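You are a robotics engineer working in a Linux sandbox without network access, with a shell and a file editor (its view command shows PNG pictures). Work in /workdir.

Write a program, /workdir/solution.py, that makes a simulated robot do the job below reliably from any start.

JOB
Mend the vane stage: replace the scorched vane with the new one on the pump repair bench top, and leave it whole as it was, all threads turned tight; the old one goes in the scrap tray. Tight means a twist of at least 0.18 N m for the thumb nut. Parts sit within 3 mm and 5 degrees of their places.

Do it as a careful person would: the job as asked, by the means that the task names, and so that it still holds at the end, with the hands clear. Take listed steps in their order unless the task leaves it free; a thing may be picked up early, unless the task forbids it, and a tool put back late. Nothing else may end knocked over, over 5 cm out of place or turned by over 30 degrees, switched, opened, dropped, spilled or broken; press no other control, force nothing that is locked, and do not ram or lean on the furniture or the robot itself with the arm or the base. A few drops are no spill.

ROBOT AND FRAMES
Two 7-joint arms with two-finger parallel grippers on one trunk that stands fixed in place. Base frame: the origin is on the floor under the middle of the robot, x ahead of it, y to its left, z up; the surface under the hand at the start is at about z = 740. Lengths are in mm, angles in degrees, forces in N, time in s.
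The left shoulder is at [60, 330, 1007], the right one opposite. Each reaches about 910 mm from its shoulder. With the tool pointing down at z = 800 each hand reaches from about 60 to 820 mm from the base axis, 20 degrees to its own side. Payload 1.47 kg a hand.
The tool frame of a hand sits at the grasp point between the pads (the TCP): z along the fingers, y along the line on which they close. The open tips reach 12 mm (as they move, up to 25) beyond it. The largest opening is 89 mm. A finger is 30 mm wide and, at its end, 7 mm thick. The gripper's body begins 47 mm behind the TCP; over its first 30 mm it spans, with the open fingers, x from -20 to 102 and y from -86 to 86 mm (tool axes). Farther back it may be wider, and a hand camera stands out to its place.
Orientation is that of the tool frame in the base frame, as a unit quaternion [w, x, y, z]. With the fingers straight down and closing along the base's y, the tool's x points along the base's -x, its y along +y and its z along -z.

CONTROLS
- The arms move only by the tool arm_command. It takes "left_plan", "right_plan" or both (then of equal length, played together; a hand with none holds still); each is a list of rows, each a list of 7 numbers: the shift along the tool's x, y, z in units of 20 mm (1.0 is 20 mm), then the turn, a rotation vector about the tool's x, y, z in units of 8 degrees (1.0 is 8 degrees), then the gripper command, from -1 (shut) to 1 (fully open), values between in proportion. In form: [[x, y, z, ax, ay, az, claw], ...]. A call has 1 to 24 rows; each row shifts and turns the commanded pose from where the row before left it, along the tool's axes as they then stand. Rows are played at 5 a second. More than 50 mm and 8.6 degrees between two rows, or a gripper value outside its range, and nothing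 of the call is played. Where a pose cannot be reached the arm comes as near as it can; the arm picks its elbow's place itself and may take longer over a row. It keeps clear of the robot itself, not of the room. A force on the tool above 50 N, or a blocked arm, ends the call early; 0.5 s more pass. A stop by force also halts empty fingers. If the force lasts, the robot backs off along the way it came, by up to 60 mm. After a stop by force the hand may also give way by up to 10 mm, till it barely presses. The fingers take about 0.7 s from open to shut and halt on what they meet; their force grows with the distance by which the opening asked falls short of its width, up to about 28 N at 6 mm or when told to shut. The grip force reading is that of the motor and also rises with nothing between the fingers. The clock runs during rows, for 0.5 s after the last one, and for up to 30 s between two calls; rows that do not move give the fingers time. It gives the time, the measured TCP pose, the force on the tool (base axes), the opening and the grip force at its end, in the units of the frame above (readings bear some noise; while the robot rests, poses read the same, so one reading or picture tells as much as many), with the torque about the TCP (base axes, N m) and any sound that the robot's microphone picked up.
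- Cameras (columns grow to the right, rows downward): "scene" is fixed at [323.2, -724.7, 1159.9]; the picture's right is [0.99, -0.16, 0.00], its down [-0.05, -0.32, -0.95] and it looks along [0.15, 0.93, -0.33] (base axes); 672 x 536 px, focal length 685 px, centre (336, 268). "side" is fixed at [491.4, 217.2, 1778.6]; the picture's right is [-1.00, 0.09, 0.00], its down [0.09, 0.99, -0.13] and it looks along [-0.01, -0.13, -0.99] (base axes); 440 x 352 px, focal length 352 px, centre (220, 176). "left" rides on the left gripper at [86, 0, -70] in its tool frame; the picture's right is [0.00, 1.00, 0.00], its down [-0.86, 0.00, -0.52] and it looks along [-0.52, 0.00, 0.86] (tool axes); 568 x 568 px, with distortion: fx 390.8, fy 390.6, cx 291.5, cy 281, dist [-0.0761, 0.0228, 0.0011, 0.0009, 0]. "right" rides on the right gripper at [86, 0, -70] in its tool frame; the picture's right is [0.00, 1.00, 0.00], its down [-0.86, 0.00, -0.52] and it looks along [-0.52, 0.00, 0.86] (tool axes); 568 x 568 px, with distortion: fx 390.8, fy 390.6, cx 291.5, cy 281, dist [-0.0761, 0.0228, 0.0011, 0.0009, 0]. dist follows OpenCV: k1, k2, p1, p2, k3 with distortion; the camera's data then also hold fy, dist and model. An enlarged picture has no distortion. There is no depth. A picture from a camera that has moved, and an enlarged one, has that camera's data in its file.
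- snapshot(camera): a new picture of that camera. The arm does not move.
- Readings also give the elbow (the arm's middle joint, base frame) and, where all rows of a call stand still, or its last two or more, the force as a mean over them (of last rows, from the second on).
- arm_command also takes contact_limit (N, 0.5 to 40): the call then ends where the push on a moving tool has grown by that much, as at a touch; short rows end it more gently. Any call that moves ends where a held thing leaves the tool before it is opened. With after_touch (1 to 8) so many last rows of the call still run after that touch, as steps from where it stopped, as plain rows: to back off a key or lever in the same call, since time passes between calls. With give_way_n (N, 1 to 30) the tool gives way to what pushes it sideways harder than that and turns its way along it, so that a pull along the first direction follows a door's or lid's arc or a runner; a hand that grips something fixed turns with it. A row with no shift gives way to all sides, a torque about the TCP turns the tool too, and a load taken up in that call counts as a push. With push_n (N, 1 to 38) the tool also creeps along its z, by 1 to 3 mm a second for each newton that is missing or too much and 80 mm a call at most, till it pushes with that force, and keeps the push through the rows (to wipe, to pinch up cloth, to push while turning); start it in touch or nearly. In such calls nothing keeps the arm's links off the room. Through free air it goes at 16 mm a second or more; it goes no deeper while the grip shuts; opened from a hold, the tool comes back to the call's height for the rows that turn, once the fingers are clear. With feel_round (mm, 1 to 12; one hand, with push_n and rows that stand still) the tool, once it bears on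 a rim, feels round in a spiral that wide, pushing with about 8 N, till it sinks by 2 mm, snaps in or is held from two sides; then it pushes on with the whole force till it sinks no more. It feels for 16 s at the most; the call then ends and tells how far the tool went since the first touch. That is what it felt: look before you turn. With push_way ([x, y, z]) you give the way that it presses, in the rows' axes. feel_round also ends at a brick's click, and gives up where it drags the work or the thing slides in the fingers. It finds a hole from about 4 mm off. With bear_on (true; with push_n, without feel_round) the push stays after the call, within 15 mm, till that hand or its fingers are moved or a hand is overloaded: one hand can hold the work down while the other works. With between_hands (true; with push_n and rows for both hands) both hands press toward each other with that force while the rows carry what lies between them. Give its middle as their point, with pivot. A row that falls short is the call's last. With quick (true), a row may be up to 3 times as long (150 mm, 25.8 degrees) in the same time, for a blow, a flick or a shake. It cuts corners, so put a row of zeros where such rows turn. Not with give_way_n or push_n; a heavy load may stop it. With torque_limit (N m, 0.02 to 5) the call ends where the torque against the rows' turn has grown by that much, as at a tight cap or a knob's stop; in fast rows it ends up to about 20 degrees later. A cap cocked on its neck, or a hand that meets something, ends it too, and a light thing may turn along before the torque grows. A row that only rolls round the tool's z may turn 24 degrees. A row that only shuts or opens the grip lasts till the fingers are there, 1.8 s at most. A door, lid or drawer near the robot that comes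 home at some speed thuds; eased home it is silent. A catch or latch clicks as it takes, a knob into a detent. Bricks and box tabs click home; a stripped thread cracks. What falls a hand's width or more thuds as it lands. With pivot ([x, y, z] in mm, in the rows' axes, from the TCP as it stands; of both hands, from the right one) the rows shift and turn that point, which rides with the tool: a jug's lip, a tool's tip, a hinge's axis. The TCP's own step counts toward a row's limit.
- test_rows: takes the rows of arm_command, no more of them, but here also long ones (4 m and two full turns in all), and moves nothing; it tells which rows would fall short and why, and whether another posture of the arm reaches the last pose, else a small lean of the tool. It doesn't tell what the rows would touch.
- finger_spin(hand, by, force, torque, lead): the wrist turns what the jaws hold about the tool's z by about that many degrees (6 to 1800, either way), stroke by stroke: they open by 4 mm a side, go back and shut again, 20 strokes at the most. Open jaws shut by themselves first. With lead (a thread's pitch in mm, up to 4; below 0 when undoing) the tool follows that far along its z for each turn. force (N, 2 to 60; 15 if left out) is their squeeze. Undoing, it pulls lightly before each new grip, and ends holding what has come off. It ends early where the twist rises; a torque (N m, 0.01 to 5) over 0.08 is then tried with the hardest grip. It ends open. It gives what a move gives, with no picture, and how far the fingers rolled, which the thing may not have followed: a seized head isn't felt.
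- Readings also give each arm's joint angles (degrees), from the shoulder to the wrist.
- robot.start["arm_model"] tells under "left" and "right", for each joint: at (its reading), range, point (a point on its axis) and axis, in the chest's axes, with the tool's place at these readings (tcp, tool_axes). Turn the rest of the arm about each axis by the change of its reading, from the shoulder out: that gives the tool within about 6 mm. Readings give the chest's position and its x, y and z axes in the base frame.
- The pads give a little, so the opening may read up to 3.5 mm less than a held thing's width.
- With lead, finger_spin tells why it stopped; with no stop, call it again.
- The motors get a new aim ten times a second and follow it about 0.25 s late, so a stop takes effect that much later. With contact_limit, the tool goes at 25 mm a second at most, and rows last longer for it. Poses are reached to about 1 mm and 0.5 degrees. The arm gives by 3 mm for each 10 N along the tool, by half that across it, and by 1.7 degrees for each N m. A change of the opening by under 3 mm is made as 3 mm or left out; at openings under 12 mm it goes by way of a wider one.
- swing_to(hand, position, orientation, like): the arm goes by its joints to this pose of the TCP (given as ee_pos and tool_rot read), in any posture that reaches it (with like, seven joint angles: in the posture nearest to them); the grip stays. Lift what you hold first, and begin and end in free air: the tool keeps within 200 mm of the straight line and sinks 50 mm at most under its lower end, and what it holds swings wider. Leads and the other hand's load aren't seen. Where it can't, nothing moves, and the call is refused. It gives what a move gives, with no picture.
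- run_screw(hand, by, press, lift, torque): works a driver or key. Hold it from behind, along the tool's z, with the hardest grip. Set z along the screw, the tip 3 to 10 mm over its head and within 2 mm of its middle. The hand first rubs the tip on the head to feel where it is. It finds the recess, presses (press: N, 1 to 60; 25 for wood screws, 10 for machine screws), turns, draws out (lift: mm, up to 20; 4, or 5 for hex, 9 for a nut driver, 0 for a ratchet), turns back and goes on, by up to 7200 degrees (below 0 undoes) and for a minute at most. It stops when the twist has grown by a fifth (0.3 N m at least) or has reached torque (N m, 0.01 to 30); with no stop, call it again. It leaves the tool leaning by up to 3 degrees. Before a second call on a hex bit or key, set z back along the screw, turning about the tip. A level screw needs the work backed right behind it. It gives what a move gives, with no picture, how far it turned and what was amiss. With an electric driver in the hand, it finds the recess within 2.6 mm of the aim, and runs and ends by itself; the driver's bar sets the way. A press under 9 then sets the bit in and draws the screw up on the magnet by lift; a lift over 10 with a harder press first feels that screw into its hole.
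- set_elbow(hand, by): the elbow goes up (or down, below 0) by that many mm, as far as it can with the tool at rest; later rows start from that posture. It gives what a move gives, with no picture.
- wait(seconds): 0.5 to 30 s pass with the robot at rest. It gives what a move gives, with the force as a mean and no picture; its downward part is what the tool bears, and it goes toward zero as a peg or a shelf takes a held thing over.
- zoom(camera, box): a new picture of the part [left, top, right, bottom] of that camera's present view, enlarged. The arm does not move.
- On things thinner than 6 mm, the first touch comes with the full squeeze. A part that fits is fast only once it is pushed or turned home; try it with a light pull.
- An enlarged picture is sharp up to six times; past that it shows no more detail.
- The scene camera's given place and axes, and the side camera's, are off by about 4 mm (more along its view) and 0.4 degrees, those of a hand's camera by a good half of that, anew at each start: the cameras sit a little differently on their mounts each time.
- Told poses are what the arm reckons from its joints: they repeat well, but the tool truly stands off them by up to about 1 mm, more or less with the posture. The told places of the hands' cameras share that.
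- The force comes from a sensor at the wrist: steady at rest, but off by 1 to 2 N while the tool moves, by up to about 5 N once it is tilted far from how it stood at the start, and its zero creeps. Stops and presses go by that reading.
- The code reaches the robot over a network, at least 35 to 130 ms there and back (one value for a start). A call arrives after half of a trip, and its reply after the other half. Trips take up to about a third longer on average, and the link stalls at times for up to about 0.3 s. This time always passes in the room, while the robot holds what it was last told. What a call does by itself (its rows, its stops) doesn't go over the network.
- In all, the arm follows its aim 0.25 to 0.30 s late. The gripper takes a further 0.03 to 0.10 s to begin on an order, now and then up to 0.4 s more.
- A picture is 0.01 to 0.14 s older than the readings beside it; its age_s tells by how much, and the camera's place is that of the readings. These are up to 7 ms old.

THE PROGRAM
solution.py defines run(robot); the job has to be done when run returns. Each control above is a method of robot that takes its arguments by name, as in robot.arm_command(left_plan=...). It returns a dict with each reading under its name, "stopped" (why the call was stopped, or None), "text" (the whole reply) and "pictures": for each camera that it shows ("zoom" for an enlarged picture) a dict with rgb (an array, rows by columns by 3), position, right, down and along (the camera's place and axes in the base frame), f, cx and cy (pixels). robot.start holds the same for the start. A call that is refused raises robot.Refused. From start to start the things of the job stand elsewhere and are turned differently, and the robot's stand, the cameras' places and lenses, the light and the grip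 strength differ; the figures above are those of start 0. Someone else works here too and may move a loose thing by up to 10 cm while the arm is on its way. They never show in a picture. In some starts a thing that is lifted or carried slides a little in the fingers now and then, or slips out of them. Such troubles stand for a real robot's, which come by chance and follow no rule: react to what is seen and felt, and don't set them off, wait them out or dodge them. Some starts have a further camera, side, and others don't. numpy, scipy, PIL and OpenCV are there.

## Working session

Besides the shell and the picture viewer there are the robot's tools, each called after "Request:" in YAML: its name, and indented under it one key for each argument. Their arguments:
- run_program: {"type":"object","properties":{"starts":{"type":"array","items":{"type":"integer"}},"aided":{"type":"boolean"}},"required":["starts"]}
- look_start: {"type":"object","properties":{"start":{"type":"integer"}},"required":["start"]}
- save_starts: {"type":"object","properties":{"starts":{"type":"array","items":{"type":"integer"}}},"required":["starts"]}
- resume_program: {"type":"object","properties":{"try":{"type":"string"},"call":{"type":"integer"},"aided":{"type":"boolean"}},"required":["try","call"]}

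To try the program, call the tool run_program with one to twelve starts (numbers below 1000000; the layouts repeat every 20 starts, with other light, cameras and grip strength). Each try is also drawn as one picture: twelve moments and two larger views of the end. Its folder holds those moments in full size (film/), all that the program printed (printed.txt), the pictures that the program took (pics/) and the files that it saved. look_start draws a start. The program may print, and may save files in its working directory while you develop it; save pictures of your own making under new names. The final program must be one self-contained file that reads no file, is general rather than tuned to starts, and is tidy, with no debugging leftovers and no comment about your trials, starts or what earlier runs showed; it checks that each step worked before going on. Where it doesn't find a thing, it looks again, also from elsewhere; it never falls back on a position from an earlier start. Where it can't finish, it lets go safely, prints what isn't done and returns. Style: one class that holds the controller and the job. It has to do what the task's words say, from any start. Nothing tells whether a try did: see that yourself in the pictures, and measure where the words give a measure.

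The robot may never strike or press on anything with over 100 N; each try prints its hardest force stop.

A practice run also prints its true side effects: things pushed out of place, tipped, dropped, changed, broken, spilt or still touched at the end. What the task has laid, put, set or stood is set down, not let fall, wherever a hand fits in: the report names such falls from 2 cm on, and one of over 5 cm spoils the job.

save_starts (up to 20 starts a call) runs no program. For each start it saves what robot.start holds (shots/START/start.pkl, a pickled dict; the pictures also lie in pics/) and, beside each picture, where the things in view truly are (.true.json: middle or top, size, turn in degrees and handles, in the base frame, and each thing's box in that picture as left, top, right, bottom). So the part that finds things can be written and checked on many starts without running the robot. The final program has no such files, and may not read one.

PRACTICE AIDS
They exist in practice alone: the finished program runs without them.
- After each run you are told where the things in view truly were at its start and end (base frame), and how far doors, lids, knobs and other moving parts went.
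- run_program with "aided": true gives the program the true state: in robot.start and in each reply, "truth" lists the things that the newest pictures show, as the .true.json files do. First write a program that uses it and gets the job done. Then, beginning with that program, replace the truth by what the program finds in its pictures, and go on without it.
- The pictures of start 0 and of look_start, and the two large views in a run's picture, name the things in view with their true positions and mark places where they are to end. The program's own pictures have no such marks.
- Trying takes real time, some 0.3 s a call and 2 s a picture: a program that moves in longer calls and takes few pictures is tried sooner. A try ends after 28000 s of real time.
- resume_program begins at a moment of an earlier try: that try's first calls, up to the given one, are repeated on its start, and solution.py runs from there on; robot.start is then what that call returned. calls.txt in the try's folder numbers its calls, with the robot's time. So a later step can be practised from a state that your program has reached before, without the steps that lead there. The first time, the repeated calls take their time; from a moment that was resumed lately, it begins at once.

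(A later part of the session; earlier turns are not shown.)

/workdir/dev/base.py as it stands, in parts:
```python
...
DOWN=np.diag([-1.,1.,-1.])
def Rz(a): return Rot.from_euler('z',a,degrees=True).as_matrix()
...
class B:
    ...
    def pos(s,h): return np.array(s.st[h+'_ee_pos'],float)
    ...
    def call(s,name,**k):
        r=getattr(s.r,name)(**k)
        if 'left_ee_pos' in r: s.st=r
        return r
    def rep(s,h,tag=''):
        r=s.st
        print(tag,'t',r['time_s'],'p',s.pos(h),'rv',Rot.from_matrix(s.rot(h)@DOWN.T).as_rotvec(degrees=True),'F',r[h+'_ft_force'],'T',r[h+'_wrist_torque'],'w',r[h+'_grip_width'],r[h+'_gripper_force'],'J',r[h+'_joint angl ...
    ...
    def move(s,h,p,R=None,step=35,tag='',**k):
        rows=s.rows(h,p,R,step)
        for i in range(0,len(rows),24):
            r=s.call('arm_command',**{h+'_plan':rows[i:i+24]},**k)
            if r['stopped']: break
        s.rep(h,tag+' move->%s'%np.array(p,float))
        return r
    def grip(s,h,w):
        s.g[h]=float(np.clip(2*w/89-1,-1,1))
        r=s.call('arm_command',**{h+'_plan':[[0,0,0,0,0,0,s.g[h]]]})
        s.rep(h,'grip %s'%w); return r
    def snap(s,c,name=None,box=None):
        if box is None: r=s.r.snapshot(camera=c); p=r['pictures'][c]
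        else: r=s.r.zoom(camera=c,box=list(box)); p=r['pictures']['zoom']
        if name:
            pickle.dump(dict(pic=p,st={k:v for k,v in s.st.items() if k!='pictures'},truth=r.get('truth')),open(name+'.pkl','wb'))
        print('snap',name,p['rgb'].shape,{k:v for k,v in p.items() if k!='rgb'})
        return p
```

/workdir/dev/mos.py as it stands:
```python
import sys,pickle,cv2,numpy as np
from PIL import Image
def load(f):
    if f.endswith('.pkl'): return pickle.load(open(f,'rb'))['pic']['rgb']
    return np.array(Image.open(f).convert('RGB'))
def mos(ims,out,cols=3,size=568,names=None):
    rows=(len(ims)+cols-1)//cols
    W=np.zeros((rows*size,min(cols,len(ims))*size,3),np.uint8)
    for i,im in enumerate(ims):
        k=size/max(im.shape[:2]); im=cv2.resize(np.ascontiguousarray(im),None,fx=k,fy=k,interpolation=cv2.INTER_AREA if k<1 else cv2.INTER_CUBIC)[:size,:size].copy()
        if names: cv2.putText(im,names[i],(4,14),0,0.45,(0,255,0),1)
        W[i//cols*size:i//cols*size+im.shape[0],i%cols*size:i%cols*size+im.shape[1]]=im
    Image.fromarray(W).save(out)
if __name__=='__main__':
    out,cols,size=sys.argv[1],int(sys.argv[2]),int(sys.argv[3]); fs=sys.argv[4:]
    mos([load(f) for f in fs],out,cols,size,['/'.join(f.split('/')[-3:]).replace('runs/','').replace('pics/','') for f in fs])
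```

View /workdir/v.png

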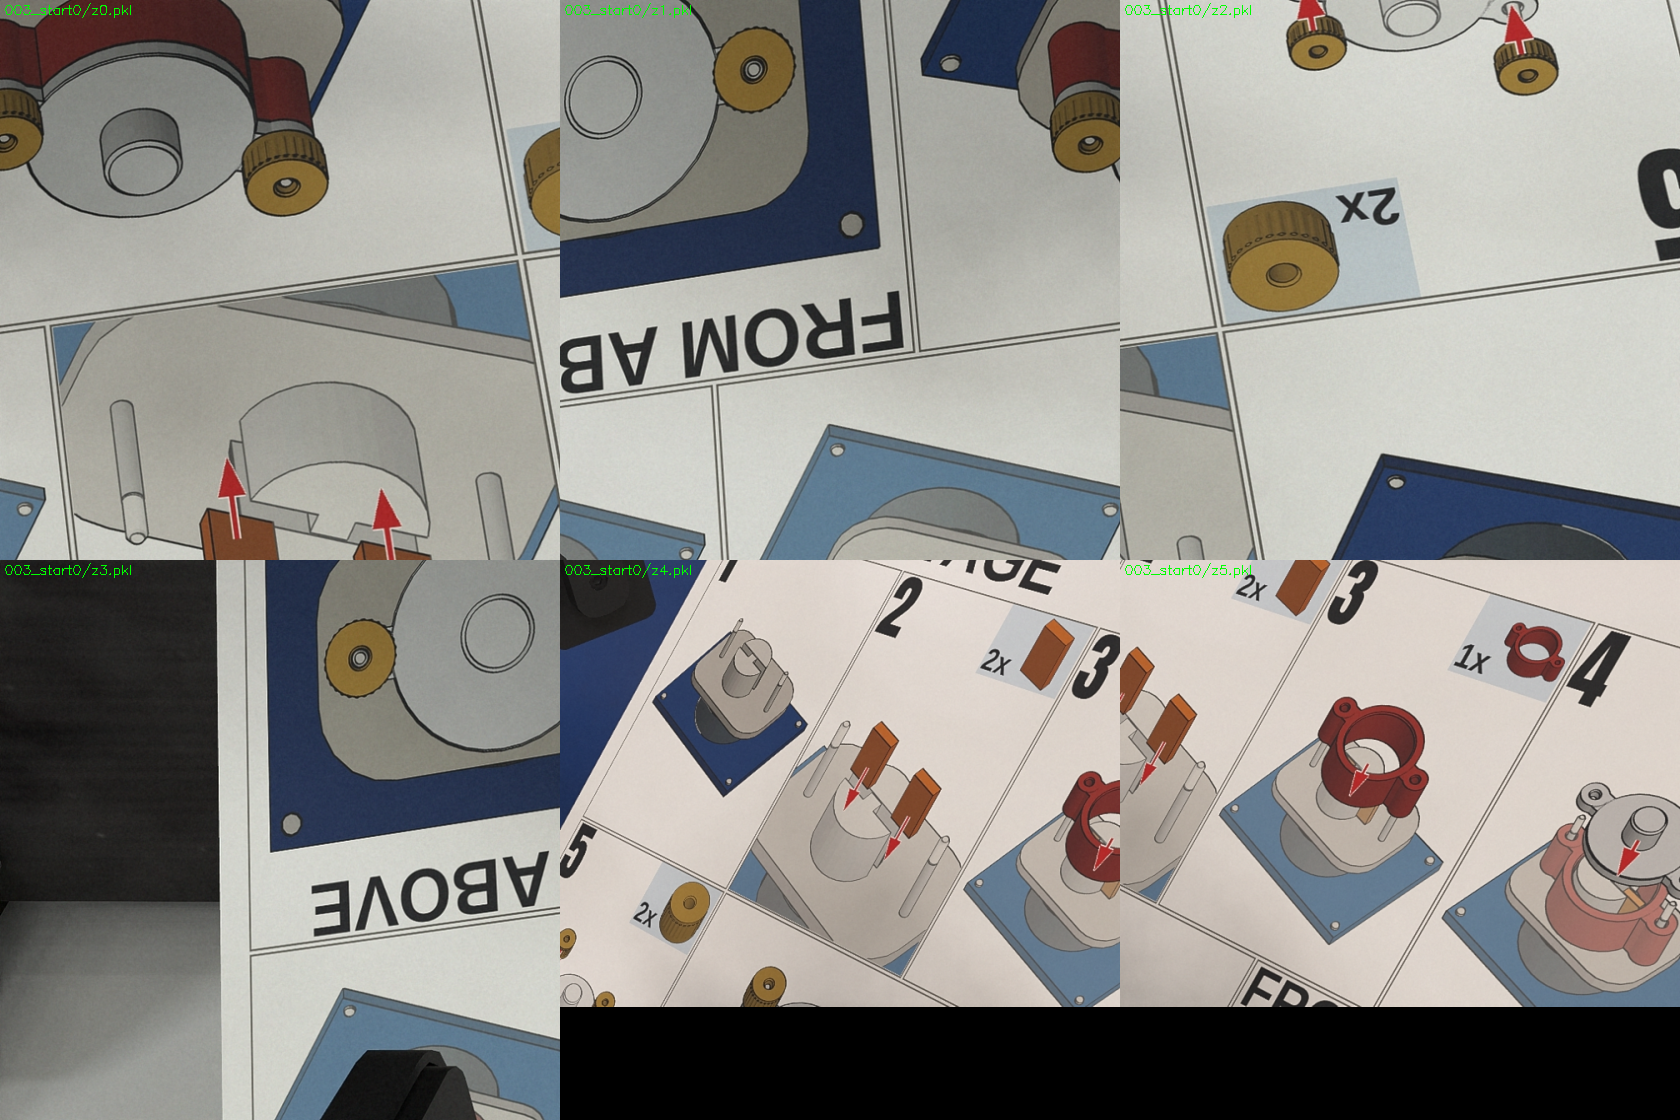

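```bash
cd /workdir; cat > dev/e1.py <<'E'
def run(robot):
    b=B(robot);h='right'
    b.move('left',[300,400,1050],DOWN)
    b.move(h,[400,-120,800],DOWN)
    for w in (89,60,40,26,14,6):
        b.grip(h,w)
        b.move(h,[400,-120,772],DOWN)
        r=b.move(h,[400,-120,745],DOWN,step=2,contact_limit=3)
        b.call('wait',seconds=0.5);b.rep(h,'TOUCH %d'%w)
        b.move(h,[400,-120,780],DOWN)
    print(r['text'])
    b.move(h,[400,-120,900],DOWN)
    b.grip(h,42)
    R=Rz(-90)@DOWN
    b.move(h,[446,0,900],R)
    b.move(h,[446,0,870],R)
    b.move(h,[446,0,850],R,step=5,contact_limit=5)
    b.move(h,[446,0,850],R)
    b.snap('scene','a0',[270,250,400,380])
    b.snap(h,'a1')
    r=b.call('finger_spin',hand=h,by=-360,force=25,torque=0.6,lead=-1.0); print(r['text']);
    b.snap('scene','a2',[270,250,400,380])
    b.snap(h,'a3')
E
cat dev/base.py dev/e1.py > solution.py
```

```text
(no output)
```

Request:
run_program:
  starts: [0]
  aided: true

```text
start 0: the program ran to its end; ended at 85 s after 43 calls; force stops 0; side effects: none; picture: runs/004_start0/film.png
truly, at the start (base frame, mm): vane middle [506.0, -200.0, 758.0], turned -90.0 degrees; stator ring middle [446.0, 50.0, 801.0], turned -90.0 degrees; end cover middle [446.0, 50.0, 828.0], turned -90.0 degrees; thumb nut middle [446.0, 100.0, 830.0], turned -90.0 degrees; thumb nut middle [446.0, 0.0, 830.0], turned -90.0 degrees; scrap top [547.0, 359.0, 744.0], turned -123.0 degrees; vane stage leaflet middle [719.0, 28.0, 873.0], turned -77.0 degrees; scrap tray middle [547.0, 359.0, 752.0], turned -123.0 degrees
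truly, at the end (base frame, mm): vane middle [506.0, -200.0, 758.0], turned -90.0 degrees; stator ring middle [446.0, 50.0, 801.0], turned -90.0 degrees; end cover middle [446.0, 50.0, 828.0], turned -90.0 degrees; thumb nut middle [446.0, 100.0, 830.0], turned -90.0 degrees; thumb nut middle [446.0, 0.0, 831.0], turned -90.0 degrees; scrap top [547.0, 359.0, 744.0], turned -123.0 degrees; vane stage leaflet middle [719.0, 28.0, 873.0], turned -77.0 degrees; scrap tray middle [547.0, 359.0, 752.0], turned -123.0 degrees
 -48.5] stop None
 move->[446.   0. 870.] t 46.1 p [446.    0.7 871.3] rv [  0.13  -0.13 -89.6 ] F [0.7, -0.1, -0.1] T [0.02, 0.1, 0.01] w 42.0 0.0 J [37.7, 13.6, 3.1, 116.6, -1.1, 49.7, -49.0] stop None
 move->[446.   0. 850.] t 47.8 p [445.4  -0.9 848.5] rv [  0.38   0.25 -90.16] F [0.3, 0.0, -0.1] T [0.01, 0.05, 0.01] w 42.0 0.1 J [37.4, 15.4, 3.2, 118.4, -0.8, 45.9, -48.9] stop None
 move->[446.   0. 850.] t 48.6 p [446.5  -0.1 850.4] rv [  0.13  -0.13 -90.16] F [0.2, 0.2, 0.1] T [-0.03, 0.03, 0.0] w 42.0 0.1 J [37.6, 15.6, 3.1, 117.6, -1.3, 46.7, -48.4] stop None
snap a0 (536, 672, 3) {'position': array([ 323.2, -724.7, 1159.9]), 'right': array([ 0.99, -0.16,  0.  ]), 'down': array([-0.05, -0.32, -0.95]), 'along': array([ 0.15,  0.93, -0.33]), 'f': 2824.7, 'cx': 340.1, 'cy': 74.2, 'age_s': 0.05}
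snap a1 (568, 568, 3) {'position': array([447.4,  85.8, 919.6]), 'right': array([ 1., -0.,  0.]), 'down': array([-0.  , -0.86,  0.52]), 'along': array([ 0.  , -0.52, -0.86]), 'f': 390.8, 'cx': 291.5, 'cy': 281.0, 'fy': 390.6, 'dist': array([-0.08,  0.02,  0.  ,  0.  ,  0.  ]), 'model': 'radial', 'age_s': 0.031}
time_s: 84.9
left_ee_pos: [300.2, 399.9, 1050.0]
left_tool_rot: [0.0, 0.0, 1.0, 0.001]
left_ft_force: [-0.3, -0.4, 0.7]
left_mean force: [-0.31, -0.36, 0.47]
left_wrist_torque: [0.05, -0.05, 0.01]
left_grip_width: 88.8
left_gripper_force: 0.1
left_joint angles: [47.1, -63.7, -34.8, 138.0, -31.3, 99.4, -155.7]
left_elbow: [-84.1, 529.1, 1176.1]
right_ee_pos: [445.8, 0.4, 851.2]
right_tool_rot: [0.005, 0.707, 0.707, -0.001]
right_ft_force: [0.2, 0.0, -0.4]
right_mean force: [0.27, 0.03, -0.36]
right_wrist_torque: [0.01, 0.04, 0.0]
right_grip_width: 38.0
right_gripper_force: 0.1
right_joint angles: [29.2, 15.9, 12.2, 117.4, -5.3, 47.2, -45.5]
right_elbow: [168.1, -257.0, 1274.9]
chest position: [0.1, 0.1, 1007.1]
chest axes: [[1.0, 0.0, 0.0], [0.0, 1.0, 0.0], [0.0, 0.0, 1.0]]
fingers rolled: -360.0
strokes: 4
snap a2 (536, 672, 3) {'position': array([ 323.2, -724.7, 1159.9]), 'right': array([ 0.99, -0.16,  0.  ]), 'down': array([-0.05, -0.32, -0.95]), 'along': array([ 0.15,  0.93, -0.33]), 'f': 2824.7, 'cx': 340.1, 'cy': 74.2, 'age_s': 0.062}
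snap a3 (568, 568, 3) {'position': array([446.3,  87.1, 919.9]), 'right': array([ 1.  , -0.  ,  0.01]), 'down': array([-0.  , -0.85,  0.52]), 'along': array([ 0.01, -0.52, -0.85]), 'f': 390.8, 'cx': 291.5, 'cy': 281.0, 'fy': 390.6, 'dist': array([-0.08,  0.02,  0.  ,  0.  ,  0.  ]), 'model': 'radial', 'age_s': 0.043}
```

```bash
cd /workdir; R=$(ls -d runs/* | tail -1); grep -v '^snap\|^left\|^chest\|^ move' $R/printed.txt | cut -c1-330; grep '^ move' $R/printed.txt | tail -5;  python3 dev/mos.py v.png 4 450 $R/a?.pkl
```

```text
grip 89 t 5.4 p [ 399.6 -120.7  800.6] rv [0. 0. 0.] F [0.1, 0.0, -0.1] T [0.0, 0.02, 0.0] w 88.8 0.0 J [37.0, 4.3, -5.2, 143.4, 0.7, 32.3, -148.9] stop None
TOUCH 89 t 10.4 p [ 400.1 -119.5  752.2] rv [0. 0. 0.] F [-0.1, 0.2, 0.0] T [-0.03, -0.01, 0.0] w 88.8 0.1 J [36.2, 12.7, -4.1, 143.6, 2.3, 23.8, -150.0] stop None
grip 60 t 12.5 p [ 400.1 -120.3  779.7] rv [0. 0. 0.] F [0.2, 0.0, -0.3] T [0.0, 0.03, 0.0] w 60.0 0.1 J [36.0, 7.8, -4.3, 143.7, 1.2, 28.5, -149.3] stop None
TOUCH 60 t 16.5 p [ 399.9 -119.6  760.9] rv [0. 0. 0.] F [0.2, 0.1, 0.0] T [-0.02, 0.03, 0.0] w 60.0 0.0 J [35.7, 11.0, -3.8, 143.7, 1.7, 25.2, -149.5] stop None
grip 40 t 18.4 p [ 399.7 -120.7  779.9] rv [ 0.   -0.11  0.  ] F [0.3, 0.2, -0.5] T [-0.04, 0.05, -0.01] w 40.0 0.0 J [35.6, 7.7, -3.8, 143.8, 1.1, 28.5, -149.1] stop None
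TOUCH 40 t 22.3 p [ 400.  -119.6  764.1] rv [0. 0. 0.] F [0.6, 0.1, -0.1] T [-0.03, 0.08, 0.0] w 40.0 0.0 J [35.4, 10.5, -3.4, 143.7, 1.4, 25.7, -149.3] stop None
grip 26 t 24.1 p [ 400.  -119.4  780.2] rv [ 0.11 -0.11  0.  ] F [0.2, 0.1, -0.4] T [-0.01, 0.04, 0.0] w 26.0 0.1 J [35.3, 7.7, -3.4, 143.7, 1.0, 28.5, -148.9] stop None
TOUCH 26 t 27.8 p [ 400.3 -120.4  765. ] rv [0.   0.11 0.  ] F [0.5, -0.2, -0.3] T [0.05, 0.09, 0.0] w 26.0 0.1 J [34.9, 10.3, -3.1, 143.7, 1.3, 26.1, -149.3] stop None
grip 14 t 29.6 p [ 400.4 -119.5  780. ] rv [0. 0. 0.] F [0.2, 0.0, -0.3] T [0.0, 0.03, 0.01] w 14.0 0.1 J [34.9, 7.8, -3.1, 143.5, 0.9, 28.8, -148.9] stop None
TOUCH 14 t 33.2 p [ 399.5 -120.1  765.3] rv [0. 0. 0.] F [0.4, 0.2, 0.1] T [-0.04, 0.05, 0.01] w 14.0 0.2 J [34.6, 10.2, -2.8, 143.8, 1.1, 26.1, -149.1] stop None
grip 6 t 35.1 p [ 400.6 -120.   779.8] rv [0. 0. 0.] F [0.0, -0.2, -0.3] T [0.02, 0.0, 0.0] w 6.0 0.0 J [34.5, 7.9, -2.8, 143.5, 0.8, 28.6, -148.9] stop None
TOUCH 6 t 38.8 p [ 399.9 -120.3  764.8] rv [0. 0. 0.] F [0.3, 0.2, 0.0] T [-0.03, 0.02, 0.0] w 6.0 0.1 J [34.3, 10.3, -2.5, 143.8, 1.0, 25.9, -149.0] stop None
time_s: 37.7
right_ee_pos: [400.0, -120.3, 764.8]
right_tool_rot: [0.0, 0.0, 1.0, 0.0]
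right_ft_force: [0.2, 0.3, 0.3]
right_wrist_torque: [-0.04, 0.01, 0.01]
right_grip_width: 6.0
right_gripper_force: 0.0
right_joint angles: [34.3, 10.3, -2.5, 143.8, 1.0, 25.9, -149.0]
right_elbow: [147.0, -273.0, 1285.9]
right joints allow a turn about the tool's z of: [360.0, -30.0]
stopped in row 6 (right hand): the force on the tool changed by as much as was asked; the commanded pose now lies on the row's line, as far along as the tool got
grip 42 t 42.3 p [ 399.8 -120.5  900.7] rv [0. 0. 0.] F [0.2, -0.1, -0.5] T [0.02, 0.04, 0.0] w 42.0 0.0 J [33.6, -8.5, -1.9, 137.8, -0.4, 50.6, -148.0] stop None
time_s: 84.9
right_ee_pos: [445.8, 0.4, 851.2]
right_tool_rot: [0.005, 0.707, 0.707, -0.001]
right_ft_force: [0.2, 0.0, -0.4]
right_mean force: [0.27, 0.03, -0.36]
right_wrist_torque: [0.01, 0.04, 0.0]
right_grip_width: 38.0
right_gripper_force: 0.1
right_joint angles: [29.2, 15.9, 12.2, 117.4, -5.3, 47.2, -45.5]
right_elbow: [168.1, -257.0, 1274.9]
fingers rolled: -360.0
strokes: 4
 move->[ 400. -120.  900.] t 41.1 p [ 399.5 -120.7  900.2] rv [0. 0. 0.] F [0.2, 0.0, -0.6] T [0.0, 0.02, 0.0] w 6.0 0.0 J [33.5, -8.5, -1.8, 137.9, -0.4, 50.5, -148.0] stop None
 move->[446.   0. 900.] t 45.3 p [446.3   0.6 898.9] rv [ -0.25  -0.13 -90.32] F [0.5, -0.4, -0.7] T [0.06, 0.08, 0.0] w 42.0 0.1 J [37.9, 11.5, 2.9, 114.3, -0.8, 54.4, -48.5] stop None
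 move->[446.   0. 870.] t 46.1 p [446.    0.7 871.3] rv [  0.13  -0.13 -89.6 ] F [0.7, -0.1, -0.1] T [0.02, 0.1, 0.01] w 42.0 0.0 J [37.7, 13.6, 3.1, 116.6, -1.1, 49.7, -49.0] stop None
 move->[446.   0. 850.] t 47.8 p [445.4  -0.9 848.5] rv [  0.38   0.25 -90.16] F [0.3, 0.0, -0.1] T [0.01, 0.05, 0.01] w 42.0 0.1 J [37.4, 15.4, 3.2, 118.4, -0.8, 45.9, -48.9] stop None
 move->[446.   0. 850.] t 48.6 p [446.5  -0.1 850.4] rv [  0.13  -0.13 -90.16] F [0.2, 0.2, 0.1] T [-0.03, 0.03, 0.0] w 42.0 0.1 J [37.6, 15.6, 3.1, 117.6, -1.3, 46.7, -48.4] stop None
```

View /workdir/v.png

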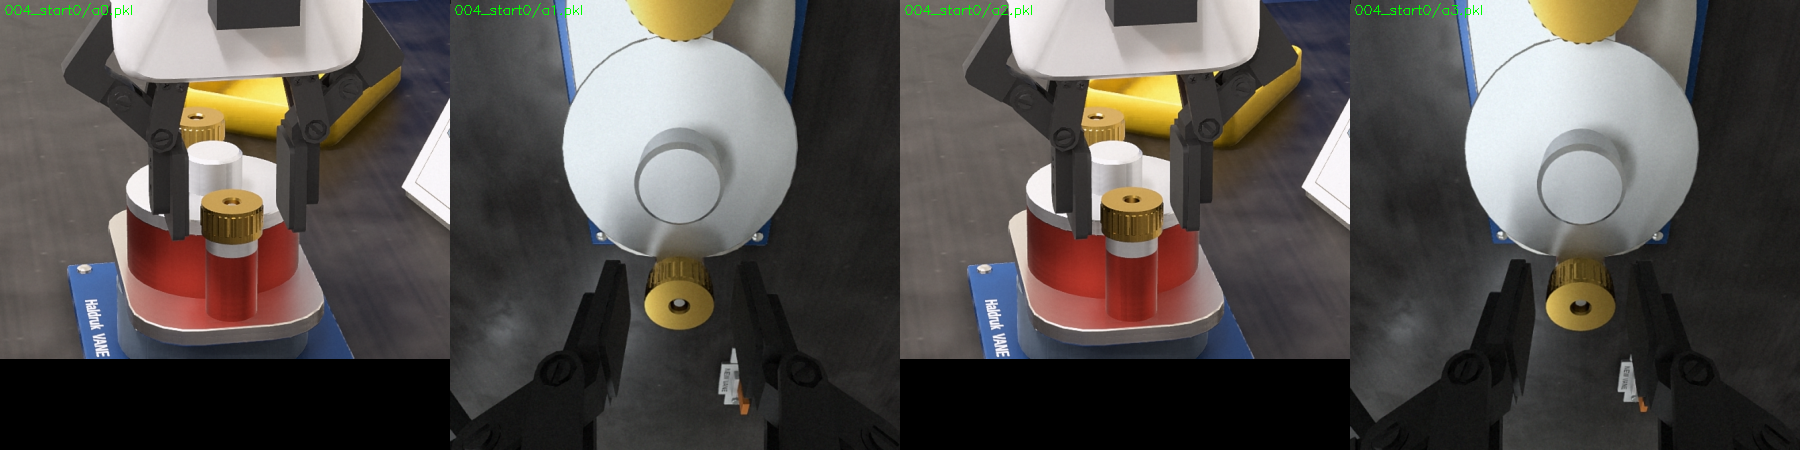

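```bash
cd /workdir; cat > dev/e1.py <<'E'
def extra(r): return [l for l in r['text'].split('\n') if not l.startswith(('left','right','chest','time'))]
def tr(r,names=None):
    for t in r.get('truth') or []:
        if 'centre' in t and 'leaf' not in t['name']: print('   ',t['name'],t['centre'],t['size'],t['yaw'],t['tilt'])
def run(robot):
    b=B(robot);h='right'
    b.g[h]=2*38/89-1
    for i in range(4):
        r=b.call('finger_spin',hand=h,by=-1800,force=25,torque=0.6,lead=-1.0); b.rep(h,'spin');print(extra(r))
        if b.st[h+'_gripper_force']>5: break
    b.g[h]=-1
    b.snap('scene','a0',[270,250,400,380])
    b.move(h,b.pos(h)+[0,0,25])
    b.snap('scene','a1',[270,250,400,380])
    b.snap(h,'a2')
    b.snap(h,'a3',[190,290,390,490])
    for i in range(3):
        b.call('arm_command',right_plan=[[0,0,0,0,0,0,-1]]);b.rep(h,'zero')
    for i in range(2):
        b.call('wait',seconds=1);b.rep(h,'wait')
    for i in range(8):
        b.call('arm_command',right_plan=[[0.3/20,0,0,0,0,0,-1]]);b.rep(h,'+.3')
    for i in range(8):
        b.call('arm_command',right_plan=[[-0.3/20,0,0,0,0,0,-1]]);b.rep(h,'-.3')
    for i in range(2):
        b.call('wait',seconds=1);b.rep(h,'wait')
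E
cat dev/base.py dev/e1.py > solution.py
```

```text
(no output)
```

Request:
resume_program:
  try: "004_start0"
  call: 43
  aided: true

```text
start 0: the program ran to its end; ended at 387 s after 32 calls; force stops 0; side effects: none; picture: runs/005_start0/film.png
truly, at the start (base frame, mm): vane middle [506.0, -200.0, 758.0], turned -90.0 degrees; stator ring middle [446.0, 50.0, 801.0], turned -90.0 degrees; end cover middle [446.0, 50.0, 828.0], turned -90.0 degrees; thumb nut middle [446.0, 100.0, 830.0], turned -90.0 degrees; thumb nut middle [446.0, 0.0, 830.0], turned -90.0 degrees; scrap top [547.0, 359.0, 744.0], turned -123.0 degrees; vane stage leaflet middle [719.0, 28.0, 873.0], turned -77.0 degrees; scrap tray middle [547.0, 359.0, 752.0], turned -123.0 degrees
truly, at the end (base frame, mm): vane middle [506.0, -200.0, 758.0], turned -90.0 degrees; stator ring middle [446.0, 50.0, 801.0], turned -90.0 degrees; end cover middle [446.0, 50.0, 828.0], turned -90.0 degrees; thumb nut middle [446.0, 100.0, 830.0], turned -90.0 degrees; thumb nut middle [446.0, 0.0, 836.0], turned -159.0 degrees; scrap top [547.0, 359.0, 744.0], turned -123.0 degrees; vane stage leaflet middle [719.0, 28.0, 873.0], turned -77.0 degrees; scrap tray middle [547.0, 359.0, 752.0], turned -123.0 degrees
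74.2 p [444.6  -1.  885.9] rv [-0.59  0.12 49.29] F [-0.1, 0.3, 0.1] T [-0.03, 0.0, 0.01] w 0.0 22.9 J [-6.0, 18.5, 50.4, 115.1, -18.2, 54.5, -175.6] stop None
+.3 t 375.0 p [444.6  -1.  885.9] rv [-0.59  0.12 49.29] F [0.1, 0.4, 0.2] T [-0.05, 0.03, 0.02] w 0.0 23.2 J [-6.0, 18.5, 50.4, 115.1, -18.2, 54.5, -175.6] stop None
+.3 t 375.9 p [444.6  -1.  885.9] rv [-0.59  0.12 49.29] F [0.2, 0.4, 0.1] T [-0.04, 0.04, 0.02] w 0.0 22.7 J [-6.0, 18.5, 50.4, 115.1, -18.2, 54.5, -175.6] stop None
+.3 t 376.7 p [444.2  -1.8 885.8] rv [-0.59  0.12 49.29] F [0.1, 0.2, 0.1] T [-0.02, 0.03, 0.03] w 0.0 22.9 J [-6.2, 18.3, 50.4, 115.3, -18.1, 54.4, -175.7] stop None
+.3 t 377.5 p [444.2  -1.8 885.8] rv [-0.71  0.12 49.29] F [0.3, 0.2, 0.0] T [-0.02, 0.06, 0.02] w 0.0 22.1 J [-6.2, 18.3, 50.4, 115.3, -18.1, 54.4, -175.7] stop None
-.3 t 378.4 p [444.2  -1.8 885.8] rv [-0.59  0.12 49.29] F [0.2, 0.1, 0.1] T [0.0, 0.04, 0.01] w 0.0 22.6 J [-6.2, 18.3, 50.4, 115.3, -18.1, 54.4, -175.7] stop None
-.3 t 379.2 p [444.2  -1.8 885.8] rv [-0.59  0.12 49.29] F [0.0, 0.2, -0.1] T [-0.01, 0.02, 0.02] w 0.0 22.8 J [-6.2, 18.3, 50.4, 115.3, -18.1, 54.4, -175.7] stop None
-.3 t 380.0 p [444.3  -1.2 886.2] rv [-0.71  0.12 49.29] F [0.1, 0.3, 0.1] T [-0.03, 0.02, 0.02] w 0.0 23.0 J [-6.0, 18.5, 50.4, 115.1, -18.2, 54.5, -175.6] stop None
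-.3 t 380.9 p [444.4  -1.1 886.2] rv [-0.59  0.12 49.29] F [0.1, 0.4, 0.1] T [-0.05, 0.03, 0.01] w 0.0 23.0 J [-6.0, 18.5, 50.4, 115.1, -18.2, 54.5, -175.6] stop None
-.3 t 381.7 p [444.4  -1.1 886.2] rv [-0.59  0.12 49.29] F [0.1, 0.3, 0.3] T [-0.04, 0.02, 0.02] w 0.0 22.3 J [-6.0, 18.5, 50.4, 115.1, -18.2, 54.5, -175.6] stop None
-.3 t 382.5 p [444.4  -1.1 886.2] rv [-0.59  0.12 49.29] F [0.3, 0.3, 0.1] T [-0.03, 0.05, 0.02] w 0.0 22.4 J [-6.0, 18.5, 50.4, 115.1, -18.2, 54.5, -175.6] stop None
-.3 t 383.4 p [445.6  -0.1 885.7] rv [-0.59  0.12 49.29] F [0.0, 0.4, -0.1] T [-0.05, 0.0, 0.01] w 0.0 22.5 J [-5.8, 18.8, 50.2, 114.8, -18.4, 54.7, -175.5] stop None
-.3 t 384.2 p [445.7  -0.1 885.8] rv [-0.59  0.12 49.29] F [0.2, 0.3, -0.1] T [-0.03, 0.03, 0.02] w 0.0 23.2 J [-5.8, 18.8, 50.2, 114.8, -18.4, 54.6, -175.5] stop None
wait t 385.8 p [445.7  -0.1 885.8] rv [-0.59  0.12 49.29] F [0.0, 0.5, -0.1] T [-0.07, 0.01, 0.02] w 0.0 22.9 J [-5.8, 18.8, 50.2, 114.8, -18.4, 54.6, -175.5] stop None
wait t 387.4 p [445.7  -0.1 885.8] rv [-0.59  0.12 49.29] F [0.0, 0.4, 0.0] T [-0.05, 0.0, 0.02] w 0.0 22.1 J [-5.8, 18.8, 50.2, 114.8, -18.4, 54.6, -175.5] stop None
```

```bash
cd /workdir; R=$(ls -d runs/* | tail -1); grep -v '^snap' $R/printed.txt | sed 's/ J \[.*\] stop/ stop/' | cut -c1-330;  python3 dev/mos.py v.png 4 450 $R/a?.pkl
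```

```text
spin t 151.0 p [445.9   0.1 853.8] rv [ 0.   -0.12 49.9 ] F [0.0, 0.2, -0.1] T [-0.03, 0.0, 0.0] w 38.0 0.2 stop None
['fingers rolled: -860.0', 'strokes: 6']
spin t 224.9 p [445.8   0.5 857. ] rv [-0.71  0.59 49.54] F [-0.1, 0.5, -0.1] T [-0.06, -0.01, 0.01] w 38.0 0.1 stop None
['fingers rolled: -900.0', 'strokes: 6']
spin t 298.9 p [446.    0.6 859. ] rv [-0.59  0.   49.29] F [-0.2, 0.4, -0.4] T [-0.06, -0.02, 0.01] w 38.0 0.2 stop None
['fingers rolled: -720.0', 'strokes: 7']
spin t 363.8 p [445.3  -0.4 861.4] rv [-0.59  0.12 49.29] F [0.0, 0.4, 0.4] T [-0.04, 0.02, 0.01] w 38.8 0.1 stop None
['fingers rolled: -720.0', 'strokes: 5']
 move->[445.3  -0.4 886.4] t 364.9 p [445.7  -0.4 886. ] rv [-0.71  0.   49.29] F [0.0, 0.3, 0.0] T [-0.03, 0.01, 0.02] w 0.0 23.1 stop None
zero t 366.0 p [445.5  -0.4 885.8] rv [-0.59  0.12 49.29] F [-0.1, 0.2, 0.3] T [-0.02, -0.02, 0.02] w 0.0 22.5 stop None
zero t 366.9 p [445.5  -0.4 885.8] rv [-0.59  0.12 49.29] F [0.1, 0.5, 0.1] T [-0.07, 0.01, 0.02] w 0.0 22.7 stop None
zero t 367.7 p [445.5  -0.4 885.8] rv [-0.59  0.12 49.29] F [-0.2, 0.3, 0.1] T [-0.02, -0.03, 0.02] w 0.0 22.9 stop None
wait t 369.3 p [445.5  -0.4 885.8] rv [-0.59  0.12 49.29] F [0.0, 0.4, 0.2] T [-0.05, 0.01, 0.02] w 0.0 22.2 stop None
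wait t 370.9 p [445.5  -0.4 885.8] rv [-0.59  0.12 49.29] F [0.1, 0.2, 0.2] T [-0.02, 0.02, 0.02] w 0.0 22.5 stop None
+.3 t 371.7 p [445.5  -0.4 885.8] rv [-0.59  0.12 49.29] F [-0.2, 0.4, 0.2] T [-0.06, -0.02, 0.02] w 0.0 22.6 stop None
+.3 t 372.6 p [445.5  -0.4 885.8] rv [-0.59  0.12 49.29] F [-0.1, 0.4, 0.2] T [-0.05, 0.0, 0.02] w 0.0 22.7 stop None
+.3 t 373.4 p [444.6  -1.1 885.9] rv [-0.71  0.12 49.29] F [0.0, 0.4, -0.1] T [-0.05, 0.02, 0.02] w 0.0 22.9 stop None
+.3 t 374.2 p [444.6  -1.  885.9] rv [-0.59  0.12 49.29] F [-0.1, 0.3, 0.1] T [-0.03, 0.0, 0.01] w 0.0 22.9 stop None
+.3 t 375.0 p [444.6  -1.  885.9] rv [-0.59  0.12 49.29] F [0.1, 0.4, 0.2] T [-0.05, 0.03, 0.02] w 0.0 23.2 stop None
+.3 t 375.9 p [444.6  -1.  885.9] rv [-0.59  0.12 49.29] F [0.2, 0.4, 0.1] T [-0.04, 0.04, 0.02] w 0.0 22.7 stop None
+.3 t 376.7 p [444.2  -1.8 885.8] rv [-0.59  0.12 49.29] F [0.1, 0.2, 0.1] T [-0.02, 0.03, 0.03] w 0.0 22.9 stop None
+.3 t 377.5 p [444.2  -1.8 885.8] rv [-0.71  0.12 49.29] F [0.3, 0.2, 0.0] T [-0.02, 0.06, 0.02] w 0.0 22.1 stop None
-.3 t 378.4 p [444.2  -1.8 885.8] rv [-0.59  0.12 49.29] F [0.2, 0.1, 0.1] T [0.0, 0.04, 0.01] w 0.0 22.6 stop None
-.3 t 379.2 p [444.2  -1.8 885.8] rv [-0.59  0.12 49.29] F [0.0, 0.2, -0.1] T [-0.01, 0.02, 0.02] w 0.0 22.8 stop None
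-.3 t 380.0 p [444.3  -1.2 886.2] rv [-0.71  0.12 49.29] F [0.1, 0.3, 0.1] T [-0.03, 0.02, 0.02] w 0.0 23.0 stop None
-.3 t 380.9 p [444.4  -1.1 886.2] rv [-0.59  0.12 49.29] F [0.1, 0.4, 0.1] T [-0.05, 0.03, 0.01] w 0.0 23.0 stop None
-.3 t 381.7 p [444.4  -1.1 886.2] rv [-0.59  0.12 49.29] F [0.1, 0.3, 0.3] T [-0.04, 0.02, 0.02] w 0.0 22.3 stop None
-.3 t 382.5 p [444.4  -1.1 886.2] rv [-0.59  0.12 49.29] F [0.3, 0.3, 0.1] T [-0.03, 0.05, 0.02] w 0.0 22.4 stop None
-.3 t 383.4 p [445.6  -0.1 885.7] rv [-0.59  0.12 49.29] F [0.0, 0.4, -0.1] T [-0.05, 0.0, 0.01] w 0.0 22.5 stop None
-.3 t 384.2 p [445.7  -0.1 885.8] rv [-0.59  0.12 49.29] F [0.2, 0.3, -0.1] T [-0.03, 0.03, 0.02] w 0.0 23.2 stop None
wait t 385.8 p [445.7  -0.1 885.8] rv [-0.59  0.12 49.29] F [0.0, 0.5, -0.1] T [-0.07, 0.01, 0.02] w 0.0 22.9 stop None
wait t 387.4 p [445.7  -0.1 885.8] rv [-0.59  0.12 49.29] F [0.0, 0.4, 0.0] T [-0.05, 0.0, 0.02] w 0.0 22.1 stop None
```

View /workdir/v.png

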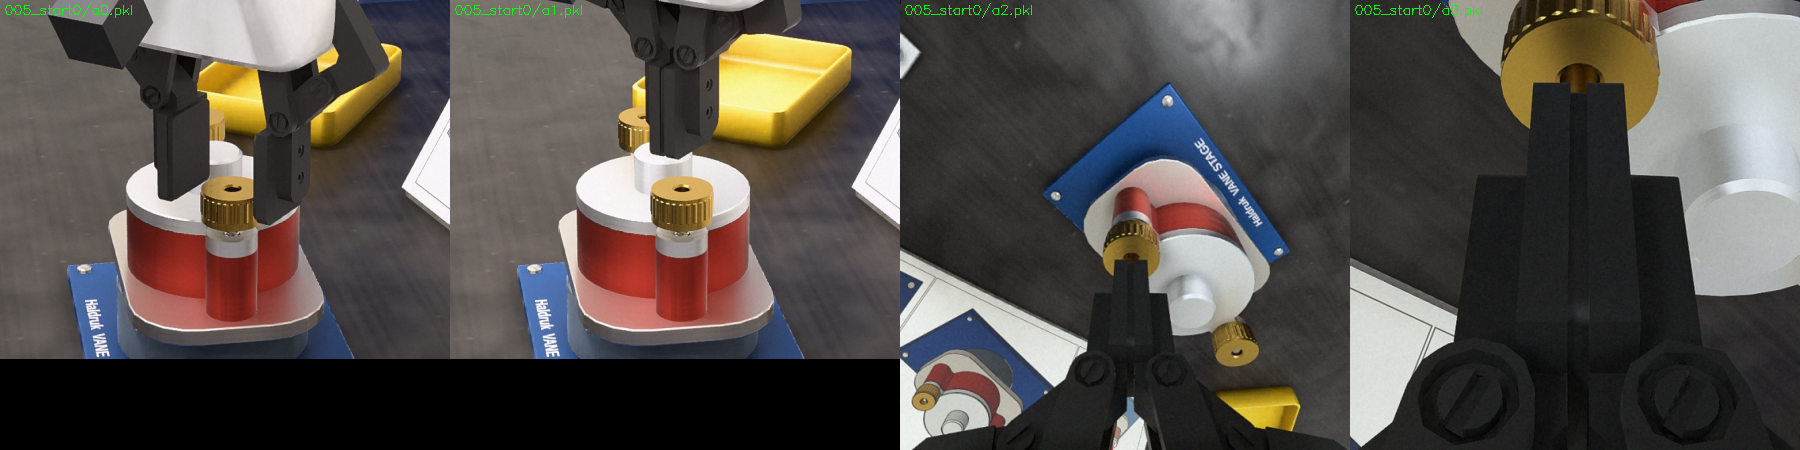

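```bash
cd /workdir; cat >> dev/base.py <<'E'
def extra(r): return [l for l in r['text'].split('\n') if not l.startswith(('left','right','chest','time'))]
def tr(b,names='',cam='scene'):
    r=b.r.snapshot(camera=cam)
    for t in r.get('truth') or []:
        if 'centre' in t and names in t['name'] and 'leaf' not in t['name']: print('     ',t['name'],t['centre'],t['size'],t['yaw'],t['tilt'],t['foot_top_z'])
E
sed -i "s/^        print('snap'.*$//" dev/base.py
cat > dev/e1.py <<'E'
def run(robot):
    b=B(robot);h='right'
    b.g[h]=2*38/89-1
    for i in range(12):
        r=b.call('finger_spin',hand=h,by=-300,force=25,torque=0.6,lead=-1.0); b.rep(h,'spin');print(extra(r))
        tr(b,'nut')
        if b.st[h+'_gripper_force']>5: break
    b.snap('scene','a0',[300,290,380,370])
    b.grip(h,0)
    b.move(h,b.pos(h)+[0,0,10],step=1,contact_limit=8)
    tr(b,'nut')
    b.snap('scene','a1',[300,290,380,370])
    b.snap(h,'a2')
    b.snap(h,'a3',[190,290,390,490])
E
cat dev/base.py dev/e1.py > solution.py
```

```text
(no output)
```

Request:
resume_program:
  try: "004_start0"
  call: 43
  aided: true

```text
start 0: the program ran to its end; ended at 457 s after 31 calls; force stops 0; side effects: vp nut1 is still touched; picture: runs/006_start0/film.png
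truly, at the start (base frame, mm): vane middle [506.0, -200.0, 758.0], turned -90.0 degrees; stator ring middle [446.0, 50.0, 801.0], turned -90.0 degrees; end cover middle [446.0, 50.0, 828.0], turned -90.0 degrees; thumb nut middle [446.0, 100.0, 830.0], turned -90.0 degrees; thumb nut middle [446.0, 0.0, 830.0], turned -90.0 degrees; scrap top [547.0, 359.0, 744.0], turned -123.0 degrees; vane stage leaflet middle [719.0, 28.0, 873.0], turned -77.0 degrees; scrap tray middle [547.0, 359.0, 752.0], turned -123.0 degrees
truly, at the end (base frame, mm): vane middle [506.0, -200.0, 758.0], turned -90.0 degrees; stator ring middle [446.0, 50.0, 801.0], turned -90.0 degrees; end cover middle [446.0, 50.0, 828.0], turned -90.0 degrees; thumb nut middle [446.0, 100.0, 830.0], turned -90.0 degrees; thumb nut middle [446.0, 0.0, 851.0], turned -177.0 degrees; scrap top [547.0, 359.0, 744.0], turned -123.0 degrees; vane stage leaflet middle [719.0, 28.0, 873.0], turned -77.0 degrees; scrap tray middle [547.0, 359.0, 752.0], turned -123.0 degrees
25.0, 14.0] 53.0 0 [829.0, 843.0]
spin t 325.6 p [445.6  -0.2 859.9] rv [  0.81   0.12 -31.1 ] F [-0.1, 0.4, -0.2] T [-0.05, -0.01, 0.01] w 38.8 0.0 J [8.1, 16.9, 34.0, 117.8, -12.0, 47.9, -100.0] stop None
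['fingers rolled: -300.0', 'strokes: 3']
      thumb nut [446.0, 100.0, 830.0] [26.0, 25.0, 14.0] -90.0 0 [823.0, 837.0]
      thumb nut [446.0, 0.0, 836.0] [26.0, 25.0, 14.0] 53.0 0 [829.0, 843.0]
spin t 360.4 p [445.7   0.4 860.4] rv [  1.15   0.51 -91.78] F [0.3, 0.4, 0.4] T [-0.05, 0.05, 0.02] w 39.2 0.0 J [16.2, 15.5, 25.4, 118.0, -8.3, 47.2, -41.8] stop None
['fingers rolled: -300.0', 'strokes: 3']
      thumb nut [446.0, 100.0, 830.0] [26.0, 25.0, 14.0] -90.0 0 [823.0, 837.0]
      thumb nut [446.0, 0.0, 836.0] [26.0, 25.0, 14.0] 53.0 0 [829.0, 843.0]
spin t 387.5 p [447.6   0.6 861.2] rv [ 0.81 -0.81 28.02] F [-0.1, 0.5, 0.0] T [-0.05, -0.02, 0.02] w 38.0 0.0 J [0.0, 18.8, 42.8, 117.6, -16.6, 48.4, -155.8] stop None
['fingers rolled: -300.0', 'strokes: 3']
      thumb nut [446.0, 100.0, 830.0] [26.0, 25.0, 14.0] -90.0 0 [823.0, 837.0]
      thumb nut [446.0, 0.0, 836.0] [26.0, 25.0, 14.0] 53.0 0 [829.0, 843.0]
spin t 421.8 p [445.7  -0.2 862.1] rv [  0.93  -0.35 -32.05] F [0.3, 0.2, -0.1] T [-0.02, 0.05, 0.02] w 38.8 0.0 J [8.8, 16.3, 33.2, 117.9, -11.6, 47.9, -99.3] stop None
['fingers rolled: -300.0', 'strokes: 3']
      thumb nut [446.0, 100.0, 830.0] [26.0, 25.0, 14.0] -90.0 0 [823.0, 837.0]
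      thumb nut [446.0, 0.0, 836.0] [26.0, 25.0, 14.0] 53.0 0 [829.0, 843.0]
spin t 452.9 p [445.5  -0.5 867.6] rv [ 0.6  -1.08 57.23] F [0.2, -0.3, -0.6] T [0.07, 0.04, 0.02] w 26.0 28.2 J [-20.9, 30.4, 67.7, 116.3, -34.5, 55.1, -172.8] stop it has come off its thread and is still held
['fingers rolled: -270.0', 'strokes: 5', 'stopped: it has come off its thread and is still held']
      thumb nut [446.0, 100.0, 830.0] [26.0, 25.0, 14.0] -90.0 0 [823.0, 837.0]
      thumb nut [446.0, 0.0, 841.0] [26.0, 25.0, 14.0] -177.0 2 [834.0, 849.0]
grip 0 t 453.9 p [445.4  -0.5 867.6] rv [ 0.6  -1.08 57.23] F [0.2, -0.3, -0.4] T [0.06, 0.04, 0.02] w 26.0 27.9 J [-20.9, 30.4, 67.7, 116.3, -34.5, 55.1, -172.8] stop None
 move->[445.4  -0.5 877.6] t 456.6 p [445.6  -1.4 878.3] rv [ 0.48 -1.08 57.23] F [0.0, -0.1, -0.6] T [0.03, 0.02, 0.01] w 26.0 28.0 J [-23.6, 32.0, 71.6, 115.6, -36.2, 57.6, -171.6] stop None
      thumb nut [446.0, 100.0, 830.0] [26.0, 25.0, 14.0] -90.0 0 [823.0, 837.0]
      thumb nut [446.0, 0.0, 852.0] [26.0, 25.0, 14.0] -177.0 2 [844.0, 859.0]
```

```bash
cd /workdir; R=$(ls -d runs/* | tail -1); grep -v '^snap\|446.0, 100.0' $R/printed.txt | sed 's/ J \[.*\] stop/ stop/' | cut -c1-330;  python3 dev/mos.py v.png 4 450 $R/a?.pkl
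```

```text
spin t 109.5 p [445.8   0.2 852.2] rv [-0.12 -0.23 30.02] F [0.6, -0.4, -0.1] T [0.07, 0.1, 0.01] w 38.0 0.1 stop None
['fingers rolled: -300.0', 'strokes: 3']
      thumb nut [446.0, 0.0, 832.0] [26.0, 25.0, 14.0] -150.0 0 [825.0, 839.0]
spin t 142.3 p [445.6   0.3 852.9] rv [  0.46  -0.46 -29.91] F [-0.3, -0.3, -0.1] T [0.05, -0.04, 0.02] w 38.0 0.1 stop None
['fingers rolled: -300.0', 'strokes: 3']
      thumb nut [446.0, 0.0, 833.0] [26.0, 25.0, 14.0] 150.0 0 [826.0, 840.0]
spin t 175.1 p [445.7   0.7 854.7] rv [  1.02  -0.13 -89.84] F [0.3, 0.0, -0.2] T [0.0, 0.05, 0.0] w 38.0 0.1 stop None
['fingers rolled: -300.0', 'strokes: 3']
      thumb nut [446.0, 0.0, 833.0] [26.0, 25.0, 14.0] 90.0 0 [826.0, 840.0]
spin t 199.6 p [445.8  -0.1 855.2] rv [ 0.7  -0.58 30.27] F [-0.1, 0.0, -0.1] T [0.0, -0.01, 0.0] w 38.0 0.1 stop None
['fingers rolled: -300.0', 'strokes: 3']
      thumb nut [446.0, 0.0, 834.0] [26.0, 25.0, 14.0] 30.0 0 [827.0, 841.0]
spin t 232.4 p [445.6  -0.2 856.5] rv [  0.81   0.12 -29.91] F [-0.2, 0.1, 0.1] T [-0.01, -0.02, 0.01] w 38.0 0.1 stop None
['fingers rolled: -300.0', 'strokes: 3']
      thumb nut [446.0, 0.0, 835.0] [26.0, 25.0, 14.0] -30.0 0 [828.0, 842.0]
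spin t 265.1 p [445.8  -0.  857.6] rv [  0.64   0.64 -90.08] F [0.0, 0.2, -0.1] T [-0.01, 0.0, 0.01] w 38.0 0.1 stop None
['fingers rolled: -300.0', 'strokes: 3']
      thumb nut [446.0, 0.0, 836.0] [26.0, 25.0, 14.0] -90.0 0 [829.0, 843.0]
spin t 291.5 p [445.8  -0.2 858.9] rv [ 0.58 -0.35 29.32] F [0.1, 0.4, 0.2] T [-0.04, 0.02, 0.01] w 38.0 0.0 stop None
['fingers rolled: -300.0', 'strokes: 3']
      thumb nut [446.0, 0.0, 836.0] [26.0, 25.0, 14.0] 53.0 0 [829.0, 843.0]
spin t 325.6 p [445.6  -0.2 859.9] rv [  0.81   0.12 -31.1 ] F [-0.1, 0.4, -0.2] T [-0.05, -0.01, 0.01] w 38.8 0.0 stop None
['fingers rolled: -300.0', 'strokes: 3']
      thumb nut [446.0, 0.0, 836.0] [26.0, 25.0, 14.0] 53.0 0 [829.0, 843.0]
spin t 360.4 p [445.7   0.4 860.4] rv [  1.15   0.51 -91.78] F [0.3, 0.4, 0.4] T [-0.05, 0.05, 0.02] w 39.2 0.0 stop None
['fingers rolled: -300.0', 'strokes: 3']
      thumb nut [446.0, 0.0, 836.0] [26.0, 25.0, 14.0] 53.0 0 [829.0, 843.0]
spin t 387.5 p [447.6   0.6 861.2] rv [ 0.81 -0.81 28.02] F [-0.1, 0.5, 0.0] T [-0.05, -0.02, 0.02] w 38.0 0.0 stop None
['fingers rolled: -300.0', 'strokes: 3']
      thumb nut [446.0, 0.0, 836.0] [26.0, 25.0, 14.0] 53.0 0 [829.0, 843.0]
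spin t 421.8 p [445.7  -0.2 862.1] rv [  0.93  -0.35 -32.05] F [0.3, 0.2, -0.1] T [-0.02, 0.05, 0.02] w 38.8 0.0 stop None
['fingers rolled: -300.0', 'strokes: 3']
      thumb nut [446.0, 0.0, 836.0] [26.0, 25.0, 14.0] 53.0 0 [829.0, 843.0]
spin t 452.9 p [445.5  -0.5 867.6] rv [ 0.6  -1.08 57.23] F [0.2, -0.3, -0.6] T [0.07, 0.04, 0.02] w 26.0 28.2 stop it has come off its thread and is still held
['fingers rolled: -270.0', 'strokes: 5', 'stopped: it has come off its thread and is still held']
      thumb nut [446.0, 0.0, 841.0] [26.0, 25.0, 14.0] -177.0 2 [834.0, 849.0]
grip 0 t 453.9 p [445.4  -0.5 867.6] rv [ 0.6  -1.08 57.23] F [0.2, -0.3, -0.4] T [0.06, 0.04, 0.02] w 26.0 27.9 stop None
 move->[445.4  -0.5 877.6] t 456.6 p [445.6  -1.4 878.3] rv [ 0.48 -1.08 57.23] F [0.0, -0.1, -0.6] T [0.03, 0.02, 0.01] w 26.0 28.0 stop None
      thumb nut [446.0, 0.0, 852.0] [26.0, 25.0, 14.0] -177.0 2 [844.0, 859.0]
```

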